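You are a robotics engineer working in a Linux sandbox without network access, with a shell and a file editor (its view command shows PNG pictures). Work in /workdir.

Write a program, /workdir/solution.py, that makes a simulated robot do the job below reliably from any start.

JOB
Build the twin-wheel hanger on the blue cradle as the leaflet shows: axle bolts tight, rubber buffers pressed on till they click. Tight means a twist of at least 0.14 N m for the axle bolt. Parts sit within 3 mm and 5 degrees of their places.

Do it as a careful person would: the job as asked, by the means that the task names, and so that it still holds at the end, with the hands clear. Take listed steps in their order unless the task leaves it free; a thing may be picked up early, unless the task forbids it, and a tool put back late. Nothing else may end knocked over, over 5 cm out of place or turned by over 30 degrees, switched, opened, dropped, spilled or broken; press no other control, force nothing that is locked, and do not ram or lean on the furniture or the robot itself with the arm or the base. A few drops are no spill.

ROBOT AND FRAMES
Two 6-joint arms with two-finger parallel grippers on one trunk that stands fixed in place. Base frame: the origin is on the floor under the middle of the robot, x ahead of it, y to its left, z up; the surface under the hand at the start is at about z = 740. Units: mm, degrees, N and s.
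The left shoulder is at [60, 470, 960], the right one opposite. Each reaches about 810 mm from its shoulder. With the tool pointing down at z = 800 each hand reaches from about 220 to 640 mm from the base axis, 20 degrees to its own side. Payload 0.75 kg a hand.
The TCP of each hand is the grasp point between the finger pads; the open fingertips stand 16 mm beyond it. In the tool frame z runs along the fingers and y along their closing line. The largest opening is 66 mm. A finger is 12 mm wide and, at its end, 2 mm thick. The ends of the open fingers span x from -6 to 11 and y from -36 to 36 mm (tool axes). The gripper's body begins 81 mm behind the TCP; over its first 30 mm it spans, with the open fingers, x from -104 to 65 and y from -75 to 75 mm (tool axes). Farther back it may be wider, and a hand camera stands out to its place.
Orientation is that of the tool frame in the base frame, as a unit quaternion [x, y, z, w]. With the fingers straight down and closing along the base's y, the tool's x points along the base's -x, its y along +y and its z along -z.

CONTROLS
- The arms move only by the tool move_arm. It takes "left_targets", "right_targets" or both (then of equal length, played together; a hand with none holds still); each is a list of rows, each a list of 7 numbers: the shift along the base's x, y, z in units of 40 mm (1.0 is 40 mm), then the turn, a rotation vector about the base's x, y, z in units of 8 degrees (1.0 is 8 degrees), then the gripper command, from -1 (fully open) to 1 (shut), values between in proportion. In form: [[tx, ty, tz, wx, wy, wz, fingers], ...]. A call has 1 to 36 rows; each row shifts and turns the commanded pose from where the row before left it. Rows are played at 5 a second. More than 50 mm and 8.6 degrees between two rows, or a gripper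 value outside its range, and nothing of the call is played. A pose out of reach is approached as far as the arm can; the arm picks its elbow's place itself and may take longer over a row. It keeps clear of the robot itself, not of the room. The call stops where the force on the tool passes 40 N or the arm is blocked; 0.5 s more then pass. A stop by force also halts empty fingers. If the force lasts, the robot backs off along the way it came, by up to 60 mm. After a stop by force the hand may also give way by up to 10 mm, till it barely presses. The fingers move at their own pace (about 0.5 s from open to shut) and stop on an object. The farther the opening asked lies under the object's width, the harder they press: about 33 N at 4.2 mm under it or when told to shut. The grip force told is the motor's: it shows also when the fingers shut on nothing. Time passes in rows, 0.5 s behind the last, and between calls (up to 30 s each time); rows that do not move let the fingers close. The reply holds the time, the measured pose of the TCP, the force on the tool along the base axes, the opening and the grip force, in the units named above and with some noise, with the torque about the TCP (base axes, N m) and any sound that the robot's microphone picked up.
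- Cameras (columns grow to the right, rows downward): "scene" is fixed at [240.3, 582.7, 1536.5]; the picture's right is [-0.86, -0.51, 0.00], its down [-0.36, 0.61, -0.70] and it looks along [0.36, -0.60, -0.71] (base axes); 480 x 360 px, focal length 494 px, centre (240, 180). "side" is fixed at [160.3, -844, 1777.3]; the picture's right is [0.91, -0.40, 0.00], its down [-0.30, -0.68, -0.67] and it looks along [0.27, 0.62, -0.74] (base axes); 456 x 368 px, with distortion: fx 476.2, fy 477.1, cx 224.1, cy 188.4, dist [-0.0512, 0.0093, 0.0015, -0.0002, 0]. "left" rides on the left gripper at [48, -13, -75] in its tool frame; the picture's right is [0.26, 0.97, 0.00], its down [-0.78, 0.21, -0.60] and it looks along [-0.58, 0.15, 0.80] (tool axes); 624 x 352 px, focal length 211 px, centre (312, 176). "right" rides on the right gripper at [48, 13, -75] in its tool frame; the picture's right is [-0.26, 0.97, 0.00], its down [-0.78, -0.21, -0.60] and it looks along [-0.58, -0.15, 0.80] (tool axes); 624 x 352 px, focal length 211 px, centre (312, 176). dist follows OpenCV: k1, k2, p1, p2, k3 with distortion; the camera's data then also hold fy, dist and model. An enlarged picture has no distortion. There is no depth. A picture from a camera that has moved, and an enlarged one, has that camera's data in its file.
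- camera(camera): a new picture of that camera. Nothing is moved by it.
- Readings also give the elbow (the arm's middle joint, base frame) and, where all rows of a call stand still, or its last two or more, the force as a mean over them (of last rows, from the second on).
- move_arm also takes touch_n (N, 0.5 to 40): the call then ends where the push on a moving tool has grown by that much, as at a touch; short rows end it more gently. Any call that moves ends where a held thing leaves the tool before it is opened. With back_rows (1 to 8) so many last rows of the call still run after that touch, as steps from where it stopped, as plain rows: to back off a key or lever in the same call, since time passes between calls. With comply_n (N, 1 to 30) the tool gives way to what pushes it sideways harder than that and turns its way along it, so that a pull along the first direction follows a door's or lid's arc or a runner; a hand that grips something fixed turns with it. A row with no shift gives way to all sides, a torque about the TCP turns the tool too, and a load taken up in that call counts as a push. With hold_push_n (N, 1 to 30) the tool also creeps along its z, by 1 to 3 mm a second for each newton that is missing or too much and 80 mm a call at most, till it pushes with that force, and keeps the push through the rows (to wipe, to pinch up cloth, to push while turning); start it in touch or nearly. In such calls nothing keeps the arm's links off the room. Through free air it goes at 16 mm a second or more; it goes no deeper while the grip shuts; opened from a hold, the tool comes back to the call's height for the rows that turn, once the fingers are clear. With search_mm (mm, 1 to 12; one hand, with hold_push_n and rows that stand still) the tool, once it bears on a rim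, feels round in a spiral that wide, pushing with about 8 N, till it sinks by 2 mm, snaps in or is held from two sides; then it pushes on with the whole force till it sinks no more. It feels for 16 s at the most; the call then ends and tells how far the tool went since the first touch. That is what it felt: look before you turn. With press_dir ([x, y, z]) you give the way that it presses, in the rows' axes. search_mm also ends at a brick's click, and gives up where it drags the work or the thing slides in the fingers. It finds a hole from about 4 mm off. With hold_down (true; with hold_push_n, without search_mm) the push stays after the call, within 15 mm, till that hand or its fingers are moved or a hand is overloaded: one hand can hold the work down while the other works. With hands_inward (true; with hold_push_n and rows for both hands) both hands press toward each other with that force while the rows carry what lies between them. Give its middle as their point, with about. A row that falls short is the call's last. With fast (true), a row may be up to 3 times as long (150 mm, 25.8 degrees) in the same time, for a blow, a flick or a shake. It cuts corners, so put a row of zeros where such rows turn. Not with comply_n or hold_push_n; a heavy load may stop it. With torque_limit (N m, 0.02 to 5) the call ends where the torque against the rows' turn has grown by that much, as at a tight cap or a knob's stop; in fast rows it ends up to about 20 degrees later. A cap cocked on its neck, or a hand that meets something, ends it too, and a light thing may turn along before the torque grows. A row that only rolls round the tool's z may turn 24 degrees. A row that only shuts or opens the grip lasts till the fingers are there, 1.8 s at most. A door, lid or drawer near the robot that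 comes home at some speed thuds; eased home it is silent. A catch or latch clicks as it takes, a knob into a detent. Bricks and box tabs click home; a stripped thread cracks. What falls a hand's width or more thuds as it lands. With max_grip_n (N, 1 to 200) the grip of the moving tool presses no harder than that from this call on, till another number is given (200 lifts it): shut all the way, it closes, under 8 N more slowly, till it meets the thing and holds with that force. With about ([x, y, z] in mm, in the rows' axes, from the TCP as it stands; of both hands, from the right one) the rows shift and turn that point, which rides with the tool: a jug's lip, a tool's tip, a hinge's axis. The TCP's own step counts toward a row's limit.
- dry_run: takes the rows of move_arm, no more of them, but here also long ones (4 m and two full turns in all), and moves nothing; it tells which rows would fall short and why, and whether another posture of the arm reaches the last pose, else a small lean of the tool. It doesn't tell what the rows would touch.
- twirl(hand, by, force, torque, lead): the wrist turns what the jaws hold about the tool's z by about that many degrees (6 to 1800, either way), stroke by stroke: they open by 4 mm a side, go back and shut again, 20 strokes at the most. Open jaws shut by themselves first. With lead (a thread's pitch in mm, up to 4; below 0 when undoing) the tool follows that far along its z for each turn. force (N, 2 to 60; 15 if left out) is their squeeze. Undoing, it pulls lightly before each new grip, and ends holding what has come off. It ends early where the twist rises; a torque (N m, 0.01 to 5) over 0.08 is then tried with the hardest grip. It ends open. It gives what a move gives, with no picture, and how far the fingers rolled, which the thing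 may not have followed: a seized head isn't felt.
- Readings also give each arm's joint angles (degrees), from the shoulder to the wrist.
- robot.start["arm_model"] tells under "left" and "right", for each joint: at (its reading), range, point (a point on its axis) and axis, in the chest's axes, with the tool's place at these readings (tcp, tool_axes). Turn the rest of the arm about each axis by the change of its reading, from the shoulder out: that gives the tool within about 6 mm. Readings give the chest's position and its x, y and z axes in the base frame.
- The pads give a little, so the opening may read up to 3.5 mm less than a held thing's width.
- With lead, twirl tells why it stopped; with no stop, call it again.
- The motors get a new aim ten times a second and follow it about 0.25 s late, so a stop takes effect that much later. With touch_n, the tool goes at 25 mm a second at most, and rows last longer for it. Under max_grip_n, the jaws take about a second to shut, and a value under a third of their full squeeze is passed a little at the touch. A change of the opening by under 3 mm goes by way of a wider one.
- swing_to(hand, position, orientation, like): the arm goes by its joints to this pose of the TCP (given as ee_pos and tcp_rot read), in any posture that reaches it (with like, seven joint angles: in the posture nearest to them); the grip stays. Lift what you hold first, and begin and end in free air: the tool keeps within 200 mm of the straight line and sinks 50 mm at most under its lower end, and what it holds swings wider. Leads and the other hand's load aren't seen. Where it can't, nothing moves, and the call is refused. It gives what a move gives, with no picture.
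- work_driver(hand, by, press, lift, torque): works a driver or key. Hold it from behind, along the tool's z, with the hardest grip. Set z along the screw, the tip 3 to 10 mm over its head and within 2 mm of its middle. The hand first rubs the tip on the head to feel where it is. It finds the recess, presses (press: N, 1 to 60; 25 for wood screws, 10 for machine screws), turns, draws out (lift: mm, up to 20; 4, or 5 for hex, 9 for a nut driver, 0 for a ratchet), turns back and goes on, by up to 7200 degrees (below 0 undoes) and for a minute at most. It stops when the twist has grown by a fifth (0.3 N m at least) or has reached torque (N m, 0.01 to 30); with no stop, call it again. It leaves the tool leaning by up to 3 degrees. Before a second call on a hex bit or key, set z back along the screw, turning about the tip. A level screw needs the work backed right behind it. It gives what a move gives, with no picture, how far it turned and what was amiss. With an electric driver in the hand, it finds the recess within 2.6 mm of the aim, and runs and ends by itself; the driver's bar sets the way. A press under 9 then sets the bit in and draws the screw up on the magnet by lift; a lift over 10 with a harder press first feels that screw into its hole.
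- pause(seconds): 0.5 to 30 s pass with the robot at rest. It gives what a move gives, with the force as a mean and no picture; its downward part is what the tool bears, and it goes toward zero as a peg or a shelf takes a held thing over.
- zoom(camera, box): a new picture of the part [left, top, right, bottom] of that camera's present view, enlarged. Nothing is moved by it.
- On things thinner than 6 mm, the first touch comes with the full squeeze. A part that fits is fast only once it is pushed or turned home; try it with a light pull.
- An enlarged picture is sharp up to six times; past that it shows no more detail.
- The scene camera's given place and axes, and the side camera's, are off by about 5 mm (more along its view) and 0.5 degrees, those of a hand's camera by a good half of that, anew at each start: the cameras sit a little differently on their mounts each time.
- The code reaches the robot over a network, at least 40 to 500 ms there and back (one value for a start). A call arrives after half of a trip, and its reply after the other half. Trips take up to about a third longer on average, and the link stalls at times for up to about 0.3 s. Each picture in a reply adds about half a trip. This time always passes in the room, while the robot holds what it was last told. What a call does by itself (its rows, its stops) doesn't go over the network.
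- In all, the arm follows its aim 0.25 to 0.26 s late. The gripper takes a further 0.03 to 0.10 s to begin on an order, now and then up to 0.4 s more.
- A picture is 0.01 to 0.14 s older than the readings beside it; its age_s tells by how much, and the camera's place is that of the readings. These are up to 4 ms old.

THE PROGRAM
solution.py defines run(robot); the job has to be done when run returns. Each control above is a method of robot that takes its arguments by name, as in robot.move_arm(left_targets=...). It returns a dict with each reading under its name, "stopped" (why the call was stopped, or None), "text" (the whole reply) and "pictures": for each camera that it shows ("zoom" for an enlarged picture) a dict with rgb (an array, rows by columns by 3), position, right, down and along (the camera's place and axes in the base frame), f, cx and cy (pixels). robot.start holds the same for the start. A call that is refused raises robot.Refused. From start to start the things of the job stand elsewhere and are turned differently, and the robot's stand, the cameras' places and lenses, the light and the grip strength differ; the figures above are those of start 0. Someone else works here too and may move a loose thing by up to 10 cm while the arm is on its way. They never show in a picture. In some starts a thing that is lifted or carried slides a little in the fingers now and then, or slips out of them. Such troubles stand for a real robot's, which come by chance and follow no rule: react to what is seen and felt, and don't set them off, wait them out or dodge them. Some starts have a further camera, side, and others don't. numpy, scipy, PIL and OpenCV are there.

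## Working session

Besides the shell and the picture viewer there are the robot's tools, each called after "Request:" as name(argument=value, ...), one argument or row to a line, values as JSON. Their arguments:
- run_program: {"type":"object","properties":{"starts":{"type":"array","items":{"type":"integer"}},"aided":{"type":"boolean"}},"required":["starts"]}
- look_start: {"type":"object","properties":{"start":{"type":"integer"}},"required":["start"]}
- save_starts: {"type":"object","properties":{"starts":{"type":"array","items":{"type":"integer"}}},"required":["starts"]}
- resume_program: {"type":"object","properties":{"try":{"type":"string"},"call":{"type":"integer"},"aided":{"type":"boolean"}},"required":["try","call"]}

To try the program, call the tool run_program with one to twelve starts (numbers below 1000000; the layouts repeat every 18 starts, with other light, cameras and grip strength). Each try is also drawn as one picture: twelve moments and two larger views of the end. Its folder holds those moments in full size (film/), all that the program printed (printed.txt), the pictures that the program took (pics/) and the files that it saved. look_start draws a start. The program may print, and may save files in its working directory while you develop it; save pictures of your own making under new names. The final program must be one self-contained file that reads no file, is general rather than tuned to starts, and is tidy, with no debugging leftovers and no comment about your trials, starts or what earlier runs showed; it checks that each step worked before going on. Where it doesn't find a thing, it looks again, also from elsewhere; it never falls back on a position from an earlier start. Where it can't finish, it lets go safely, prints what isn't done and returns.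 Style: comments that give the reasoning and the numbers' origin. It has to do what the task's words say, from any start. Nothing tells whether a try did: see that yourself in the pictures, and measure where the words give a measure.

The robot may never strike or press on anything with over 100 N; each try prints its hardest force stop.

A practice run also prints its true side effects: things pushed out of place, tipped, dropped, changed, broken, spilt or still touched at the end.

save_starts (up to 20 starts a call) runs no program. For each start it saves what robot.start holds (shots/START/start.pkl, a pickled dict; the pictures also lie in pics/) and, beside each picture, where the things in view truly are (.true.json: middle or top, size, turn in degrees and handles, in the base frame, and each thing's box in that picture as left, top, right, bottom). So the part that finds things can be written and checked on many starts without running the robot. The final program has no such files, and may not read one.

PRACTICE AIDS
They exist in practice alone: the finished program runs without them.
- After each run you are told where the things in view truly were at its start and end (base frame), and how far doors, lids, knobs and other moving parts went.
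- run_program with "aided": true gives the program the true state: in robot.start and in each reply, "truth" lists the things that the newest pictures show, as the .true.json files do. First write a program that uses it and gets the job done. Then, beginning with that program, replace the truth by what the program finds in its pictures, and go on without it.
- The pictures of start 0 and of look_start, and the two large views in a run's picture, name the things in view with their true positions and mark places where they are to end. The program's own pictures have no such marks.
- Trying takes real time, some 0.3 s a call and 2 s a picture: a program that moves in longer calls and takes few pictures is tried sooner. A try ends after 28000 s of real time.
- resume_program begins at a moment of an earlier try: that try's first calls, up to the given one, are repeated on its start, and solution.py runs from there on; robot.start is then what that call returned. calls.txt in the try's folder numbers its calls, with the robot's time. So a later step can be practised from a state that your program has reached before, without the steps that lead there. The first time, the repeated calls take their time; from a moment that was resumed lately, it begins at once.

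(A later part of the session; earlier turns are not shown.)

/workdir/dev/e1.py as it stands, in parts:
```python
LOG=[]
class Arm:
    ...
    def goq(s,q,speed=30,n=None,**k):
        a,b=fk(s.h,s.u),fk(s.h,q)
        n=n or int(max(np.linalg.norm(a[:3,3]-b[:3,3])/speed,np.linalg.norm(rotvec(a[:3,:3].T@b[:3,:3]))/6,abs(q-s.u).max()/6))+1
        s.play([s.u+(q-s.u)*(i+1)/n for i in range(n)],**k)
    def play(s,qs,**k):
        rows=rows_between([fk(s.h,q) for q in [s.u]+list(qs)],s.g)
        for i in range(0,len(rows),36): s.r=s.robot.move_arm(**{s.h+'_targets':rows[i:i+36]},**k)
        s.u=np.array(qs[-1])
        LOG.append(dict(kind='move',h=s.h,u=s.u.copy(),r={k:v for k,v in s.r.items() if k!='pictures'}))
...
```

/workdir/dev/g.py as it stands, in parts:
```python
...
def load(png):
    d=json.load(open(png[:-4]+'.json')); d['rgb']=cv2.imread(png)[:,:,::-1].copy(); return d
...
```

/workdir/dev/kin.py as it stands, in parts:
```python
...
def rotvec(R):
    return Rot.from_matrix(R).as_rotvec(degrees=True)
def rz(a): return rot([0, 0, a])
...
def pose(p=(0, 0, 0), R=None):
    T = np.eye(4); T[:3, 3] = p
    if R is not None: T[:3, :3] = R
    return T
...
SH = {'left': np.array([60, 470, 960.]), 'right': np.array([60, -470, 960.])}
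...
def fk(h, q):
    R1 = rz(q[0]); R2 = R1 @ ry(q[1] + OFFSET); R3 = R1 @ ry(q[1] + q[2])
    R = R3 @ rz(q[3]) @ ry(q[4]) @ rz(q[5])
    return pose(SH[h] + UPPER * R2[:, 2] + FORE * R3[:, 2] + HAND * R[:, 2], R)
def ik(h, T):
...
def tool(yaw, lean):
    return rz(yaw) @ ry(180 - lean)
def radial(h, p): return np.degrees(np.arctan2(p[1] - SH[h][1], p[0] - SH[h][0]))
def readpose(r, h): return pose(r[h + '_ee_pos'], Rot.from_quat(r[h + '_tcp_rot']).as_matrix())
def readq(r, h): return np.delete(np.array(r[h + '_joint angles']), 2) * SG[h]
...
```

```bash
cd /workdir/dev; cat > an3.py <<'EOF'
import kin,pickle,glob,json,numpy as np
from kin import *
np.set_printoptions(precision=2,suppress=True,linewidth=200)
for d in ('007_start0','007_start18','007_start36'):
    log=pickle.load(open(f'../runs/{d}/log.pkl','rb'))
    if d=='007_start0':
      for i,l in enumerate(log):
        if l['kind']=='press' and l['h']=='left':
            r=l['r'];h=l['h']; print(fk(h,l['u'])[:3,3].round(0),r[h+'_ee_pos'],(l['u']-readq(r,h)).round(1),r.get(h+'_mean force'),r[h+'_moment'],log[i-1]['r']['stopped'])
    for h in SH:
        M=[l for l in log if l['h']==h and l['kind']=='move'][:2+18*6-2]
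        U=np.array([l['u'] for l in M]);Q=np.array([readq(l['r'],h) for l in M])
        s=np.sign(np.diff(Q,axis=0))*(abs(np.diff(Q,axis=0))>.25); U,Q=U[1:],Q[1:]
        lever=np.array([[np.sin((q[1]+11)*np.pi/180),np.sin((q[1]+q[2])*np.pi/180),(fk(h,q)[:3,2]@rz(q[0])[:,0])] for q in Q])
        out=[]
        for j in range(6):
            m=s[:,j]!=0
            A=np.c_[s[m,j],np.ones(m.sum())]
            if j in(1,2,4): A=np.c_[A,lever[m][:,{1:[0,2],2:[2],4:[2]}[j]]]
            c,*_=np.linalg.lstsq(A,(U-Q)[m,j],rcond=None); out.append(f'J{j+1} {c} sd{np.std(A@c-(U-Q)[m,j]):.2f}')
        print(d,h,' '.join(out))
EOF
python3 an3.py
```

```text
[470.  70. 800.] [465.5, 71.3, 786.5] [ 0.2 -1.3 -0.1 -0.1  0.2  0.1] [1.07, -1.11, 0.13] [0.02, -0.01, 0.0] None
[470.  70. 780.] [466.7, 70.2, 775.3] [ 0.2 -0.6  0.1 -0.1 -0.4  0.1] [-3.46, 3.13, 10.95] [0.12, 0.15, 0.04] None
[470.  70. 770.] [466.8, 70.1, 775.2] [ 0.2  0.5  0.2 -0.1 -1.4  0.1] [-11.45, 10.44, 21.49] [0.32, 0.32, 0.03] None
[470.  70. 760.] [466.4, 69.3, 775.3] [ 0.4  1.6  0.3 -0.2 -2.6  0.1] [-0.54, 0.62, 0.16] [-0.02, -0.03, 0.0] None
[470.  70. 750.] [467.2, 68.2, 775.2] [ 0.4  2.7  0.2 -0.2 -3.1  0.1] [-3.88, 3.74, 8.39] [0.13, 0.11, -0.02] None
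[470.  70. 740.] [467.4, 68.1, 775.0] [ 0.4  3.8 -0.1 -0.2 -4.   0.1] [-10.59, 9.93, 22.5] [0.37, 0.38, 0.0] None
[470.  70. 730.] [467.3, 68.3, 775.4] [ 0.4  5.1 -0.3 -0.3 -5.   0.1] [-1.67, 1.41, 1.5] [-0.01, 0.02, 0.02] None
[470.  70. 720.] [468.9, 67.2, 775.4] [ 0.4  6.3 -0.6 -0.3 -5.5  0.1] [-5.6, 5.52, 10.16] [0.16, 0.12, -0.01] None
[470.  70. 730.] [468.4, 67.6, 775.5] [ 0.4  5.  -0.3 -0.3 -4.7  0.1] [0.79, -0.57, 0.89] [-0.03, -0.03, 0.01] None
[470.  70. 740.] [465.5, 70.4, 775.5] [ 0.4  4.   0.  -0.3 -5.2  0.1] [0.32, -0.37, -1.52] [-0.03, -0.02, -0.01] None
[470.  70. 750.] [464.5, 71.4, 782.0] [ 0.4  3.6  0.2 -0.3 -5.2  0.1] [-0.03, 0.0, -1.74] [-0.03, -0.05, 0.02] None
[470.  70. 760.] [464.9, 71.0, 791.5] [ 0.4  3.2  0.8 -0.3 -5.7  0.1] [-0.21, 0.09, -1.55] [-0.01, -0.04, 0.05] None
[470.  70. 780.] [466.4, 70.0, 812.4] [ 0.3  2.7  1.8 -0.3 -6.2  0.1] [-0.45, 0.12, -1.37] [-0.01, -0.01, 0.0] None
[470.  70. 800.] [466.4, 70.2, 831.5] [ 0.3  2.4  2.3 -0.3 -6.3  0.1] [0.06, -0.62, -1.4] [0.01, 0.0, 0.0] None
[470.  70. 830.] [466.7, 70.1, 863.1] [ 0.3  2.   3.2 -0.3 -6.8  0.1] [0.05, 0.03, -1.57] [-0.01, -0.04, 0.02] None
007_start0 left J1 [ 0.2  -0.04] sd0.13 J2 [ 0.77 -0.31 -1.52 -0.36] sd0.23 J3 [ 0.32 -0.24 -0.04] sd0.48 J4 [ 0.16 -0.02] sd0.32 J5 [ 0.01  0.01 -0.47] sd0.33 J6 [ 0.26 -0.11] sd0.30
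007_start0 right J1 [ 0.19 -0.02] sd0.14 J2 [ 0.87 -0.08 -1.82  0.02] sd0.37 J3 [ 0.42 -0.6   0.8 ] sd0.62 J4 [0.15 0.09] sd0.41 J5 [ 0.04  0.05 -0.47] sd0.41 J6 [ 0.29 -0.09] sd0.35
007_start18 left J1 [ 0.21 -0.07] sd0.14 J2 [ 0.8  -0.38 -1.56  0.2 ] sd0.21 J3 [ 0.41 -0.2  -0.05] sd0.36 J4 [ 0.2  -0.02] sd0.36 J5 [ 0.03 -0.1  -0.11] sd0.26 J6 [ 0.34 -0.08] sd0.35
007_start18 right J1 [ 0.16 -0.06] sd0.13 J2 [ 0.87  0.86 -2.79 -0.38] sd0.35 J3 [ 0.22 -0.17 -0.84] sd0.73 J4 [0.14 0.07] sd0.29 J5 [-0.04 -0.16  0.21] sd0.37 J6 [ 0.2  -0.12] sd0.34
007_start36 left J1 [ 0.23 -0.01] sd0.12 J2 [ 0.85 -0.53 -1.39  0.36] sd0.20 J3 [ 0.37 -0.19 -0.24] sd0.40 J4 [ 0.16 -0.04] sd0.29 J5 [ 0.12 -0.1  -0.26] sd0.30 J6 [ 0.32 -0.1 ] sd0.26
007_start36 right J1 [ 0.17 -0.01] sd0.12 J2 [ 0.83 -0.65 -1.08  0.07] sd0.20 J3 [ 0.4  -0.34 -0.24] sd0.43 J4 [0.15 0.06] sd0.30 J5 [ 0.01 -0.17  0.32] sd0.29 J6 [ 0.26 -0.06] sd0.31
```

```bash
cd /workdir/dev; cat > an4.py <<'EOF'
import kin,pickle,glob,json,numpy as np
from kin import *
import matplotlib
EOF
python3 an4.py; cat > an4.py <<'EOF'
import kin,pickle,glob,json,numpy as np
from kin import *
np.set_printoptions(precision=2,suppress=True,linewidth=200)
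log=pickle.load(open(f'../runs/007_start0/log.pkl','rb'));h='left'
M=[l for l in log if l['h']==h and l['kind']=='move'][:36]
for a,l in zip(M,M[1:]):
    q=readq(l['r'],h); T=fk(h,l['u']); R=readpose(l['r'],h)
    J=np.array([np.r_[(fk(h,q+.01*e)[:3,3]-fk(h,q)[:3,3])/1000,np.radians(rotvec(fk(h,q+.01*e)[:3,:3]@fk(h,q)[:3,:3].T))]/np.radians(.01) for e in np.eye(6)]).T
    F=np.r_[l['r'].get(h+'_mean force') or l['r'][h+'_wrist_force'],l['r'][h+'_moment']]
    print(np.clip(q-readq(a['r'],h),-9,9).round(1),(l['u']-q).round(2),(-J.T@F).round(2)[[0,1,2,4]], (rz(-q[0])@(T[:3,3]-R[:3,3])).round(1))
EOF
python3 an4.py
```

```text
[ 0.  9. -9. -9. -9.  9.] [ 0.1  -0.5  -0.89 -0.5  -0.12  0.62] [ 0.24 -0.11 -0.87 -0.65] [ 7.4 -0.4  9.7]
[ 0.   0.2 -0.2  0.   0.   0.1] [ 0.1  -0.7  -0.69 -0.5  -0.12  0.52] [ 0.22 -0.21 -0.92 -0.62] [ 6.5 -0.5  9.7]
[ 0.6  2.1  1.6  0.6  0.8 -0.5] [ 0.34 -0.61 -0.23 -0.06  0.49 -0.24] [ 0.23  0.47  0.16 -0.13] [1.9 2.8 5.7]
[ 0.2  0.2  0.3  0.2  0.3 -0.1] [ 0.28 -0.42 -0.28 -0.12  0.47 -0.47] [-0.05  0.69  0.68  0.24] [1.8 1.3 5. ]
[-1.2  0.1  0.   0.2 -2.7 -0.3] [-0.25 -0.73 -0.92 -0.15 -0.23 -0.11] [ 0.32 -0.01 -0.99 -0.76] [ 7.9 -1.9 10.4]
[-0.2  0.1 -0.1  0.4 -0.4 -0.3] [-0.2  -0.49 -0.67 -0.43 -0.19 -0.17] [-0.01 -0.13 -0.81 -0.56] [ 6.3 -2.6  8. ]
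[-4.1  9.  -9.   9.   9.  -9. ] [-0.3  -1.03 -0.38  0.23 -0.33 -0.5 ] [-0.41 -0.62 -1.46 -1.09] [ 5.3 -2.  11.9]
[ 0.   0.  -0.1  0.   0.1 -0.1] [-0.3  -1.03 -0.28  0.23 -0.43 -0.4 ] [-0.09 -0.62 -1.45 -1.06] [ 5.2 -1.9 11.8]
[ 0.2 -2.  -0.7  1.3  0.5 -1.6] [ 0.23 -1.9  -1.6   0.24  0.21 -0.39] [ 0.58 -0.95 -0.5   0.  ] [ 9.2  2.8 26.9]
[ 0.2 -0.1 -1.1  0.5  0.7 -0.5] [ 0.38 -1.94 -0.72 -0.07 -0.19 -0.05] [-0.11 -0.57 -0.35 -0.04] [ 6.8  3.3 23.7]
[ 0.   0.   4.5 -2.6 -0.3  0. ] [ 0.01 -0.89 -0.75 -0.16  0.3   0.12] [0.14 0.09 0.65 0.59] [ 4.7 -0.4 12.7]
[ 0.   0.   0.1 -0.4  0.7  0. ] [ 0.19 -1.01 -0.67 -0.09 -0.09 -0.02] [ 0.17 -0.25 -0.12  0.02] [ 5.6  1.1 12.9]
[-9.  -6.2  9.   5.2 -9.   5.8] [-0.1  -2.57  0.27  0.15 -0.39  0.16] [-0.09  0.03  1.14  0.85] [ 4.4 -0.4 23.5]
[ 0.  -0.1  0.   0.2 -0.1  0. ] [-0.1  -2.47  0.27 -0.05 -0.29  0.16] [0.03 0.12 1.06 0.74] [ 4.5 -0.9 23.6]
[-0.5  1.1  1.2  0.9  1.1 -0.9] [-0.32 -1.31  0.77  0.14 -0.08 -0.28] [-0.19  1.22  0.87  0.22] [-0.4 -2.5  8.7]
[-0.2  0.1  1.3  0.2 -0.5 -0.4] [-0.37 -1.29 -0.28  0.1   0.56 -0.13] [-0.36  0.15  0.51  0.34] [ 3.2 -3.3 13. ]
[-0.1  0.   0.3 -2.1  0.3  2.6] [-0.04 -1.66  0.03 -0.25  0.13  0.57] [0.11 0.1  0.56 0.37] [ 3.6 -1.4 15. ]
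[ 0.   0.   0.3 -0.5  0.3  0.9] [-0.35 -1.4  -0.08  0.04  0.21 -0.17] [0.3  0.45 0.92 0.53] [ 2.9 -3.1 12.7]
[ 9.   2.1 -5.4 -9.  -9.   9. ] [-0.31 -1.15 -0.17 -0.25 -0.93  0.04] [ 0.26 -0.13 -1.   -0.74] [ 5.8 -3.9 14.1]
[ 0.   0.1 -0.2 -0.1 -0.1  0.1] [-0.31 -1.25  0.03 -0.15 -0.83 -0.06] [ 0.18 -0.23 -1.05 -0.74] [ 5.3 -3.5 14. ]
[-0.7 -1.7  1.9  1.1 -2.2 -0.6] [-0.35 -2.51  0.02  0.16 -0.06 -0.72] [-0.13 -0.04  0.89  0.64] [ 4.4 -4.1 26.9]
[-0.2  0.   0.   0.4  0.2 -0.6] [-0.36 -2.84  0.12 -0.01 -0.47 -0.37] [-0.45 -0.49  0.32  0.43] [ 5.8 -3.2 30.2]
[ 1.  -0.2 -3.1 -2.7 -0.3  2.1] [ 0.28 -2.1  -0.98 -0.43 -0.16  0.58] [ 0.18 -0.5  -0.7  -0.37] [ 8.2  2.4 30.3]
[ 0.1 -0.1 -0.3 -0.5 -0.4  0.7] [ 0.29 -2.16 -0.98 -0.2   0.09  0.27] [ 0.36 -0.98 -0.71 -0.23] [ 7.3  3.2 30.7]
[-9.  -9.   9.  -9.  -8.4  9. ] [-0.06 -2.24 -0.12 -0.04  0.33 -0.17] [-0.13 -0.35  0.88  0.55] [ 4.6 -1.4 20.6]
[ 0.  -0.1  0.1 -0.1 -0.1  0.1] [-0.06 -2.14 -0.22  0.06  0.43 -0.27] [-0.03 -0.42  0.59  0.37] [ 4.9 -1.3 20.5]
[-0.5 -2.6 -1.4 -1.1 -1.2 -2.1] [-0.19 -1.99 -0.87 -0.38 -0.16  0.15] [ 0.22 -1.16 -0.94 -0.24] [ 9.2 -1.9 24.6]
[-0.2 -0.2 -0.1  0.1 -0.1 -0.3] [-0.17 -1.98 -0.9  -0.8  -0.36  0.17] [-0.44 -0.78 -0.66 -0.08] [10.1 -1.9 25.4]
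[ 0.   0.   0.1 -0.5  2.8  4.4] [ 0.02 -1.62 -0.44  0.55  0.2  -0.86] [-0.22 -0.24  0.96  0.62] [ 4.8  0.8 16.8]
[ 0.   0.   0.   0.9  0.7 -1.1] [-0.18 -1.76 -0.66 -0.55 -0.14  0.47] [-0.08 -0.04  0.48  0.27] [ 7.8 -2.1 20.7]
[ 1.1  7.3 -9.   9.   8.4 -9. ] [ 0.08 -0.86 -0.89  0.16  0.24 -0.38] [ 0.43 -0.5  -1.28 -0.65] [ 5.4  1.7 13.7]
[0.  0.  0.  0.1 0.  0. ] [ 0.08 -0.86 -0.89  0.06  0.24 -0.38] [-0.25 -0.05 -0.91 -0.59] [ 5.2  1.4 13.5]
[ 1.  -1.   1.3 -1.4 -0.9 -0.9] [-0.03 -2.45  0.36  0.29 -0.51 -0.65] [ 0.56 -0.27  0.7   0.57] [ 3.3  0.2 22.6]
[ 0.3 -0.4  0.5 -0.4 -0.4 -0.5] [ 0.03 -2.16  0.07  0.42 -0.4  -0.32] [ 0.36 -0.04  0.69  0.48] [ 4.5  1.  21.9]
[-0.1  0.  -0.3  2.2  0.6  3. ] [-0.36 -1.38 -0.74  0.74 -0.28 -0.17] [-0.15 -0.42 -0.68 -0.32] [ 7.6 -2.4 19.2]Traceback (most recent call last):
  File "/workdir/dev/an4.py", line 3, in <module>
    import matplotlib
ModuleNotFoundError: No module named 'matplotlib'
```

```bash
cd /workdir; cat > dev/x.py <<'EOF'
def run(robot):
  try:
    h='left'; A=Arm(robot,h)
    p=[540,40,850]; T=pose(p,tool(radial(h,p),25))
    A.r=robot.swing_to(hand=h,position=p,orientation=Rot.from_matrix(T[:3,:3]).as_quat().tolist()); A.u=ik(h,T)
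    A.play([A.u]*2); q0=A.u.copy()
    d=np.array([.1,.15,-.15,.2,.15,.2])
    for k in list(range(1,21))+list(range(19,-1,-1)):
        A.play([q0+d*k]); LOG[-1]['kind']='stair'
    for k in (15,0,15,0,15,0,15,0):
        A.play([(A.u+q0+d*k)/2,q0+d*k]); LOG[-1]['kind']='rep'
    for k in (15,0,15,0,15,0):
        A.goq(q0+d*k,n=12); LOG[-1]['kind']='slow'
  finally:
    pickle.dump(LOG,open('log.pkl','wb'))
EOF
cat dev/kin.py dev/e1.py dev/x.py > solution.py; cat > dev/an5.py <<'EOF'
import kin,pickle,glob,json,numpy as np
from kin import *
np.set_printoptions(precision=2,suppress=True,linewidth=200)
log=pickle.load(open(sorted(glob.glob('../runs/*'))[-1]+'/log.pkl','rb'));h='left'
q0=log[0]['u']
for l in log:
    q=readq(l['r'],h); T=fk(h,l['u']); R=readpose(l['r'],h)
    print(l['kind'][:2],round((l['u']-q0)[0]*10),(l['u']-q).round(1).tolist(),(rz(-q[0])@(T[:3,3]-R[:3,3])).round(1).tolist(),(rz(-q[0])@l['r'][h+'_wrist_force']).round(0))
EOF
```

```text
(no output)
```

Request:
run_program(
  starts=[0],
)

```text
start 0: the program ran to its end; ended at 71 s after 56 calls; force stops 0; side effects: none; picture: runs/008_start0/film.png
truly, at the start (base frame, mm): hanger frame middle [592.0, 225.0, 767.0], turned -76.0 degrees; nylon wheel middle [421.0, 29.0, 749.0], turned 155.0 degrees; brass bush middle [598.0, -167.0, 773.0], turned -84.0 degrees; axle washer middle [548.0, -172.0, 770.0], turned -84.0 degrees; nylon wheel middle [410.0, -346.0, 749.0], turned 171.0 degrees; brass bush middle [603.0, -219.0, 773.0], turned -84.0 degrees; axle washer middle [553.0, -224.0, 770.0], turned -84.0 degrees; axle bolt middle [581.0, -300.0, 747.0], turned -135.0 degrees; rubber buffer middle [498.0, -177.0, 769.0], turned -84.0 degrees; axle bolt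 middle [407.0, -231.0, 747.0], turned -14.0 degrees; rubber buffer middle [503.0, -229.0, 769.0], turned -84.0 degrees; coil spring middle [395.0, -430.0, 751.0], turned -95.0 degrees; nylon guide middle [485.0, -395.0, 753.0], turned -84.0 degrees; nylon guide middle [475.0, -455.0, 753.0], turned -98.0 degrees; axle board middle [575.0, -195.0, 756.0], turned -84.0 degrees; latch plate middle [595.0, -435.0, 749.0], turned -87.0 degrees
truly, at the end (base frame, mm): hanger frame middle [592.0, 225.0, 767.0], turned -76.0 degrees; nylon wheel middle [421.0, 29.0, 749.0], turned 155.0 degrees; brass bush middle [598.0, -167.0, 773.0], turned -84.0 degrees; axle washer middle [548.0, -172.0, 770.0], turned -84.0 degrees; nylon wheel middle [410.0, -346.0, 749.0], turned 171.0 degrees; brass bush middle [603.0, -219.0, 773.0], turned -84.0 degrees; axle washer middle [553.0, -224.0, 770.0], turned -84.0 degrees; axle bolt middle [581.0, -300.0, 747.0], turned -135.0 degrees; rubber buffer middle [498.0, -177.0, 769.0], turned -84.0 degrees; axle bolt middle [407.0, -231.0, 747.0], turned -14.0 degrees; rubber buffer middle [503.0, -229.0, 769.0], turned -84.0 degrees; frame rest middle [580.0, 235.0, 746.0], turned -173.0 degrees; axle board middle [575.0, -195.0, 756.0], turned -84.0 degrees; leaflet middle [834.0, -53.0, 873.0], turned -92.0 degrees; coil spring middle [395.0, -430.0, 751.0], turned -95.0 degrees; nylon guide middle [485.0, -395.0, 753.0], turned -84.0 degrees
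```

```bash
cd /workdir/dev; python3 an5.py
```

```text
mo 0 [0.0, -0.6, -1.0, -0.2, -0.4, 0.5] [7.2, 0.3, 13.7] [-3. -0.  1.]
st 1 [0.1, -0.8, -0.9, -0.0, -0.2, 0.6] [6.6, 1.8, 15.0] [-5. -1.  2.]
st 2 [0.2, -0.7, -0.9, -0.0, -0.0, 0.4] [6.0, 3.2, 14.0] [-5. -0.  0.]
st 3 [0.2, -0.7, -1.0, 0.2, 0.1, 0.3] [5.8, 3.7, 13.1] [-5. -0.  1.]
st 4 [0.3, -1.0, -0.5, -0.1, -0.4, 0.5] [5.7, 3.8, 14.6] [-5.  1.  1.]
st 5 [0.4, -0.9, -0.5, -0.2, -0.1, 0.7] [4.7, 4.2, 13.5] [-0. -0.  1.]
st 6 [0.1, -0.8, -0.6, 0.3, -0.5, -0.1] [6.2, 2.4, 13.4] [-5. -0.  0.]
st 7 [0.2, -0.9, -0.6, 0.1, -0.4, 0.1] [6.0, 2.8, 13.5] [-3.  0.  2.]
st 8 [0.3, -0.7, -0.8, -0.1, -0.2, 0.3] [5.8, 3.3, 12.4] [-4. -1.  1.]
st 9 [0.2, -0.6, -0.8, 0.1, 0.0, 0.5] [5.2, 3.4, 11.3] [-1. -0.  0.]
st 10 [0.3, -0.5, -1.0, -0.0, -0.0, 0.3] [5.8, 4.0, 12.1] [-4. -0.  0.]
st 11 [0.3, -0.6, -1.1, 0.2, 0.0, 0.3] [6.1, 4.1, 12.6] [-6. -0. -1.]
st 12 [0.3, -0.5, -1.1, 0.1, -0.1, 0.5] [6.5, 4.5, 12.5] [-3. -1.  0.]
st 13 [0.3, -0.4, -1.2, -0.0, 0.2, 0.7] [5.9, 4.1, 11.6] [-1.  0.  0.]
st 14 [0.3, -0.4, -1.1, 0.1, -0.0, 0.1] [6.2, 3.9, 11.6] [-3. -1.  0.]
st 15 [0.3, -0.9, -0.3, 0.2, -0.7, 0.1] [5.9, 4.0, 12.5] [-5.  0.  1.]
st 16 [0.3, -0.7, -0.4, 0.1, -0.3, 0.3] [4.6, 3.8, 11.3] [-1. -0.  1.]
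st 17 [0.4, -0.8, -0.5, -0.2, -0.2, 0.5] [4.8, 4.0, 11.4] [-3. -0.  1.]
st 18 [0.2, -0.8, -0.6, 0.1, -0.4, -0.1] [6.2, 3.7, 13.6] [-5. -0.  1.]
st 19 [0.3, -0.9, -0.4, 0.1, -0.5, -0.1] [5.7, 3.5, 12.6] [-3. -0.  1.]
st 20 [0.3, -0.7, -0.6, 0.2, 0.1, 0.1] [4.3, 4.0, 11.6] [ 1. -1.  1.]
st 19 [0.1, -0.9, -0.4, -0.0, 0.0, -0.1] [4.4, 1.8, 12.6] [-0. -0.  1.]
st 18 [0.0, -1.0, -0.3, -0.2, -0.1, -0.3] [4.6, -0.1, 13.6] [-1.  0. -0.]
st 17 [-0.1, -1.2, -0.1, -0.2, -0.4, -0.2] [5.0, -1.1, 14.8] [-1.  0.  1.]
st 16 [-0.2, -1.3, -0.2, 0.2, -0.1, -0.4] [4.3, -0.9, 15.9] [ 2. -1. -0.]
st 15 [-0.3, -1.5, -0.0, -0.0, -0.6, -0.5] [5.3, -2.7, 17.5] [-1.  0.  0.]
st 14 [-0.3, -1.6, 0.1, 0.1, -0.4, -0.3] [4.8, -2.8, 17.8] [ 4. -0.  0.]
st 13 [-0.2, -1.8, -0.0, -0.1, -0.5, -0.2] [5.9, -2.0, 20.4] [ 3. -0. -1.]
st 12 [-0.3, -1.9, -0.6, -0.2, 0.1, -0.4] [6.9, -2.6, 24.7] [ 6. -0. -0.]
st 11 [-0.1, -2.1, -0.4, -0.3, -0.2, -0.3] [7.2, -1.1, 25.4] [ 1.  0. -0.]
st 10 [-0.2, -2.2, -0.3, -0.4, -0.4, -0.1] [7.8, -2.9, 26.3] [ 1.  0. -1.]
st 9 [-0.3, -2.3, -0.1, -0.2, -0.4, -0.2] [7.2, -3.3, 26.7] [ 2.  0. -1.]
st 8 [-0.4, -2.4, -0.2, -0.1, -0.1, -0.4] [7.0, -3.9, 27.6] [ 6.  0. -0.]
st 7 [-0.3, -2.4, -0.2, -0.3, -0.3, -0.5] [7.4, -4.1, 27.9] [ 4. -1. -1.]
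st 6 [-0.2, -2.2, -0.3, -0.5, -0.2, -0.0] [7.1, -3.5, 26.2] [ 5.  0. -1.]
st 5 [-0.3, -2.2, -0.4, 0.2, -0.1, -0.1] [7.3, -2.0, 26.8] [ 5.  0. -1.]
st 4 [-0.4, -2.2, -0.3, -0.0, -0.2, -0.3] [7.4, -3.6, 27.4] [ 4. -1. -1.]
st 3 [-0.3, -2.4, -0.2, 0.1, -0.5, -0.5] [7.8, -2.7, 27.8] [ 4.  0. -1.]
st 2 [-0.3, -2.3, -0.2, -0.1, -0.3, -0.5] [6.8, -3.2, 26.8] [ 5.  0. -2.]
st 1 [-0.3, -2.2, -0.6, -0.3, 0.1, -0.1] [7.2, -3.5, 27.4] [ 5. -0.  0.]
st 0 [0.0, -2.2, -0.5, -0.5, -0.1, 0.1] [7.8, -1.2, 28.2] [ 3.  1. -1.]
re 15 [0.1, -0.4, -1.6, 0.2, 0.3, 0.3] [7.3, 1.5, 13.8] [-4. -0.  0.]
re 0 [-0.2, -2.7, 0.5, -0.2, -0.6, -0.4] [5.7, -2.2, 27.1] [ 6.  0. -1.]
re 15 [-0.2, -0.9, -0.7, 0.5, -0.1, 0.1] [5.6, -0.2, 13.9] [-5.  1.  1.]
re 0 [-0.2, -2.4, 0.0, -0.2, -0.4, -0.5] [6.8, -2.5, 28.1] [ 5.  1. -0.]
re 15 [0.0, -0.9, -0.9, 0.5, -0.1, -0.1] [6.7, 1.5, 15.5] [-6.  0.  1.]
re 0 [-0.2, -2.3, -0.2, -0.0, -0.2, -0.5] [6.8, -1.7, 26.9] [ 6.  0. -1.]
re 15 [0.2, -0.5, -1.3, 0.1, 0.2, 0.3] [6.5, 2.7, 13.4] [-5.  0.  0.]
re 0 [-0.1, -2.4, -0.2, -0.2, -0.4, -0.2] [7.1, -1.2, 28.0] [ 6. -0. -2.]
sl 15 [0.2, -0.7, -0.8, -0.0, -0.3, 0.4] [6.4, 3.0, 12.8] [-5.  0.  0.]
sl 0 [-0.3, -2.4, 0.0, -0.2, -0.3, -0.5] [6.2, -3.6, 27.1] [6. 0. 0.]
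sl 15 [0.2, -0.5, -1.2, 0.3, -0.1, -0.0] [6.8, 3.5, 12.2] [-5. -0.  1.]
sl 0 [-0.2, -2.5, 0.1, -0.2, -0.3, -0.2] [5.9, -2.5, 27.4] [ 5. -0. -1.]
sl 15 [0.2, -0.8, -0.8, -0.0, -0.1, 0.1] [6.2, 2.6, 13.8] [-6. -0.  1.]
sl 0 [-0.2, -2.3, -0.3, -0.1, -0.2, -0.6] [7.0, -2.2, 27.5] [ 6. -0. -1.]
```

```bash
cd /workdir; ls; ls dev src runs; wc -l src/*.py dev/*.py; cat src/a_math.py src/b_shapes.py
```

```text
dev
pics
runs
shots
solution.py
src
start0
dev:
an1.py
an2.py
an3.py
an4.py
an5.py
calib.py
e1.py
g.py
geo.py
geo2.py
kin.py
lib.py
m.png
m2.png
mont.py
x.py

runs:
002_start0
003_start0
004_start0
005_start0
005_start18
005_start36
006_start0
006_start18
007_start0
007_start18
007_start36
008_start0

src:
a_math.py
b_shapes.py
c_vision.py
   79 src/a_math.py
  134 src/b_shapes.py
  228 src/c_vision.py
   15 dev/an1.py
   29 dev/an2.py
   21 dev/an3.py
   10 dev/an4.py
    8 dev/an5.py
   38 dev/calib.py
   29 dev/e1.py
   30 dev/g.py
   54 dev/geo.py
   10 dev/geo2.py
   49 dev/kin.py
   20 dev/lib.py
   14 dev/mont.py
   15 dev/x.py
  783 total
import numpy as np
import cv2
from scipy.spatial.transform import Rotation


# ----------------------------------------------------------------------------------------------
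# Poses (4 x 4 matrices, mm and degrees)
# ----------------------------------------------------------------------------------------------

UP = np.array([0.0, 0.0, 1.0])
RAD = np.pi / 180
norm = np.linalg.norm


def unit(v):
    v = np.asarray(v, float)
    return v / np.maximum(norm(v, axis=-1, keepdims=True), 1e-12)


def rot(v):
    return Rotation.from_rotvec(np.array(v, float), degrees=True).as_matrix()


def rotvec(R):
    return Rotation.from_matrix(np.array(R)).as_rotvec(degrees=True)


def rx(a):
    c, s = np.cos(a * RAD), np.sin(a * RAD)
    return np.array([[1, 0, 0], [0, c, -s], [0, s, c]])


def ry(a):
    c, s = np.cos(a * RAD), np.sin(a * RAD)
    return np.array([[c, 0, s], [0, 1, 0], [-s, 0, c]])


def rz(a):
    c, s = np.cos(a * RAD), np.sin(a * RAD)
    return np.array([[c, -s, 0], [s, c, 0], [0, 0, 1]])


def pose(p=(0, 0, 0), R=None):
    T = np.eye(4)
    T[:3, 3] = p
    if R is not None:
        T[:3, :3] = R
    return T


def inv(T):
    return pose(-T[:3, :3].T @ T[:3, 3], T[:3, :3].T)


def app(T, X):
    return np.asarray(X, float) @ T[:3, :3].T + T[:3, 3]


def about(point, R):
    """The motion that turns everything by R about a point."""
    point = np.asarray(point, float)
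    return pose(point - R @ point, R)


def wrap(a, period=360.0):
    return (a + period / 2) % period - period / 2


def heading(v):
    return np.degrees(np.arctan2(v[1], v[0]))


def angle(a, b):
    return np.degrees(np.arccos(np.clip(unit(a) @ unit(b), -1, 1)))


def turn_onto(a, b):
    """The shortest rotation that takes direction a to direction b."""
    return rot(unit(np.cross(a, b)) * angle(a, b))


# ----------------------------------------------------------------------------------------------
# Shapes: each gives its outline as seen from an eye, and tells where rays hit it
# ----------------------------------------------------------------------------------------------

# Typical colours. Only the direction of the contrast between two of them is used.
COLOURS = dict(bench=(150, 152, 150), blue=(95, 135, 175), wood=(225, 190, 140), dark=(55, 55, 58),
               brass=(150, 108, 20), red=(175, 45, 40), white=(245, 238, 220), zinc=(205, 205, 208),
               steel=(150, 150, 150), black=(18, 18, 17), hole=(30, 27, 22))
MATERIAL = {name: i for i, name in enumerate(COLOURS)}


def along(a, b, step):
    """Points spread along a straight edge, clear of its corners, with their direction."""
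    n = max(1, int(norm(b - a) / step))
    s = (np.arange(n)[:, None] + 0.5) / n
    return a + s * (b - a), np.tile(unit(b - a), (n, 1))


def circle(centre, radius, step):
    a = np.linspace(0, 2 * np.pi, max(12, int(2 * np.pi * radius / step)), endpoint=False)
    out = np.c_[np.cos(a), np.sin(a), 0 * a]
    return centre + radius * out, np.cross(UP, out), out


class Prism:
    """A convex polygon (anticlockwise) drawn out from z0 to z1."""

    def __init__(self, corners, z0, z1, material, creases=False):
        self.corners, self.z0, self.z1 = np.array(corners, float), z0, z1
        self.material, self.creases = MATERIAL[material], creases
        side = unit(np.roll(self.corners, -1, 0) - self.corners)
        self.normals = np.r_[np.c_[side[:, 1], -side[:, 0], 0 * side[:, 0]], [UP, -UP]]
        self.offsets = np.r_[(self.normals[:-2, :2] * self.corners).sum(1), z1, -z0]

    def outline(self, eye, step):
        """Edges run anticlockwise round the faces that are turned to the eye."""
        front = self.normals @ eye > self.offsets
        n, edges = len(self.corners), []
        for i in range(n):
            a, b = self.corners[i], self.corners[(i + 1) % n]
            for p, q, f, g in (([*a, self.z1], [*b, self.z1], n, i), ([*b, self.z0], [*a, self.z0], n + 1, i),
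                               ([*b, self.z0], [*b, self.z1], i, (i + 1) % n)):
                if front[f] != front[g] or (self.creases and front[f]):
                    p, q = (p, q) if front[f] else (q, p)
                    edges.append(along(np.array(p), np.array(q), step))
        return edges

    def hit(self, eye, rays):
        slope = rays @ self.normals.T
        t = (self.offsets - self.normals @ eye) / np.where(abs(slope) < 1e-9, 1e-9, slope)
        enter = np.where(slope < 0, t, -np.inf).max(1)
        leave = np.where(slope >= 0, t, np.inf).min(1)
        return np.where((enter < leave) & (enter > 0), enter, np.inf)


def box(x0, x1, y0, y1, z0, z1, material, creases=False):
    return Prism([(x0, y0), (x1, y0), (x1, y1), (x0, y1)], z0, z1, material, creases)


class Cylinder:
    """An upright cylinder; ends tells which of its two rims are sharp enough to be measured."""

    def __init__(self, x, y, radius, z0, z1, material, ends=(True, True), creases=False):
        self.centre, self.radius, self.z0, self.z1 = np.array([x, y, 0.0]), radius, z0, z1
        self.material, self.ends, self.creases = MATERIAL[material], ends, creases

    def outline(self, eye, step):
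        edges = []
        for z, sign, sharp in ((self.z0, -1, self.ends[0]), (self.z1, 1, self.ends[1])):
            X, T, out = circle(self.centre + z * UP, self.radius, step)
            wall, face = ((eye - X) * out).sum(1) > 0, sign * (eye[2] - z) > 0
            keep = ((wall != face) | (self.creases and face)) & sharp
            edges.append((X[keep], T[keep] * (sign if face else -sign)))
        d = (eye - self.centre)[:2]
        if norm(d) > 1.3 * self.radius:
            for sign in (1, -1):
                p = self.centre + rz(heading(d) + sign * np.degrees(np.arccos(self.radius / norm(d))))[:, 0] * self.radius
                edges.append(along(*[p + self.z0 * UP, p + self.z1 * UP][::sign], step))
        return edges

    def hit(self, eye, rays):
        o = (eye - self.centre)[:2]
        a, b = np.maximum((rays[:, :2] ** 2).sum(1), 1e-12), rays[:, :2] @ o
        disc = b * b - a * (o @ o - self.radius ** 2)
        root = np.sqrt(np.maximum(disc, 0))
        tz = (np.array([self.z0, self.z1]) - eye[2]) / np.where(abs(rays[:, 2:]) < 1e-9, 1e-9, rays[:, 2:])
        enter, leave = np.maximum((-b - root) / a, tz.min(1)), np.minimum((-b + root) / a, tz.max(1))
        return np.where((disc > 0) & (enter < leave) & (enter > 0), enter, np.inf)


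class Spot:
    """A round mark on a top face, such as the mouth of a hole."""

    def __init__(self, x, y, radius, z, material):
        self.centre, self.radius, self.material = np.array([x, y, z + 0.02]), radius, MATERIAL[material]

    def outline(self, eye, step):
        return [circle(self.centre, self.radius, step)[:2]] if eye[2] > self.centre[2] else []

    def hit(self, eye, rays):
        t = (self.centre[2] - eye[2]) / np.minimum(rays[:, 2], -1e-9)
        inside = norm(eye[:2] + t[:, None] * rays[:, :2] - self.centre[:2], axis=1) < self.radius
        return np.where(inside & (t > 0), t, np.inf)


class Body:
    """A rigid thing: shapes to be measured, further ones that only hide things, and a pose."""

    def __init__(self, name, shapes, hiding=(), T=None):
        self.name, self.shapes, self.hiding, self.T = name, list(shapes), list(hiding), T

    @property
    def p(self):
        return self.T[:3, 3]

    def outline(self, eye, step):
        local = app(inv(self.T), eye)
        found = [(X, D, np.full(len(X), i)) for i, s in enumerate(self.shapes) for X, D in s.outline(local, step)]
        X, D, index = (np.concatenate(part) for part in zip(*found, (np.zeros((0, 3)), np.zeros((0, 3)), np.zeros(0, int))))
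        return app(self.T, X), D @ self.T[:3, :3].T, index


def cast(bodies, eye, rays):
    """Distance and material of what each unit ray meets first (the bench if nothing else)."""
    depth, material = np.full(len(rays), np.inf), np.full(len(rays), MATERIAL['bench'])
    for body in bodies:
        local, local_rays = app(inv(body.T), eye), rays @ body.T[:3, :3]
        for shape in body.shapes + body.hiding:
            t = shape.hit(local, local_rays)
            material[t < depth] = shape.material
            depth = np.minimum(depth, t)
    return depth, material
```

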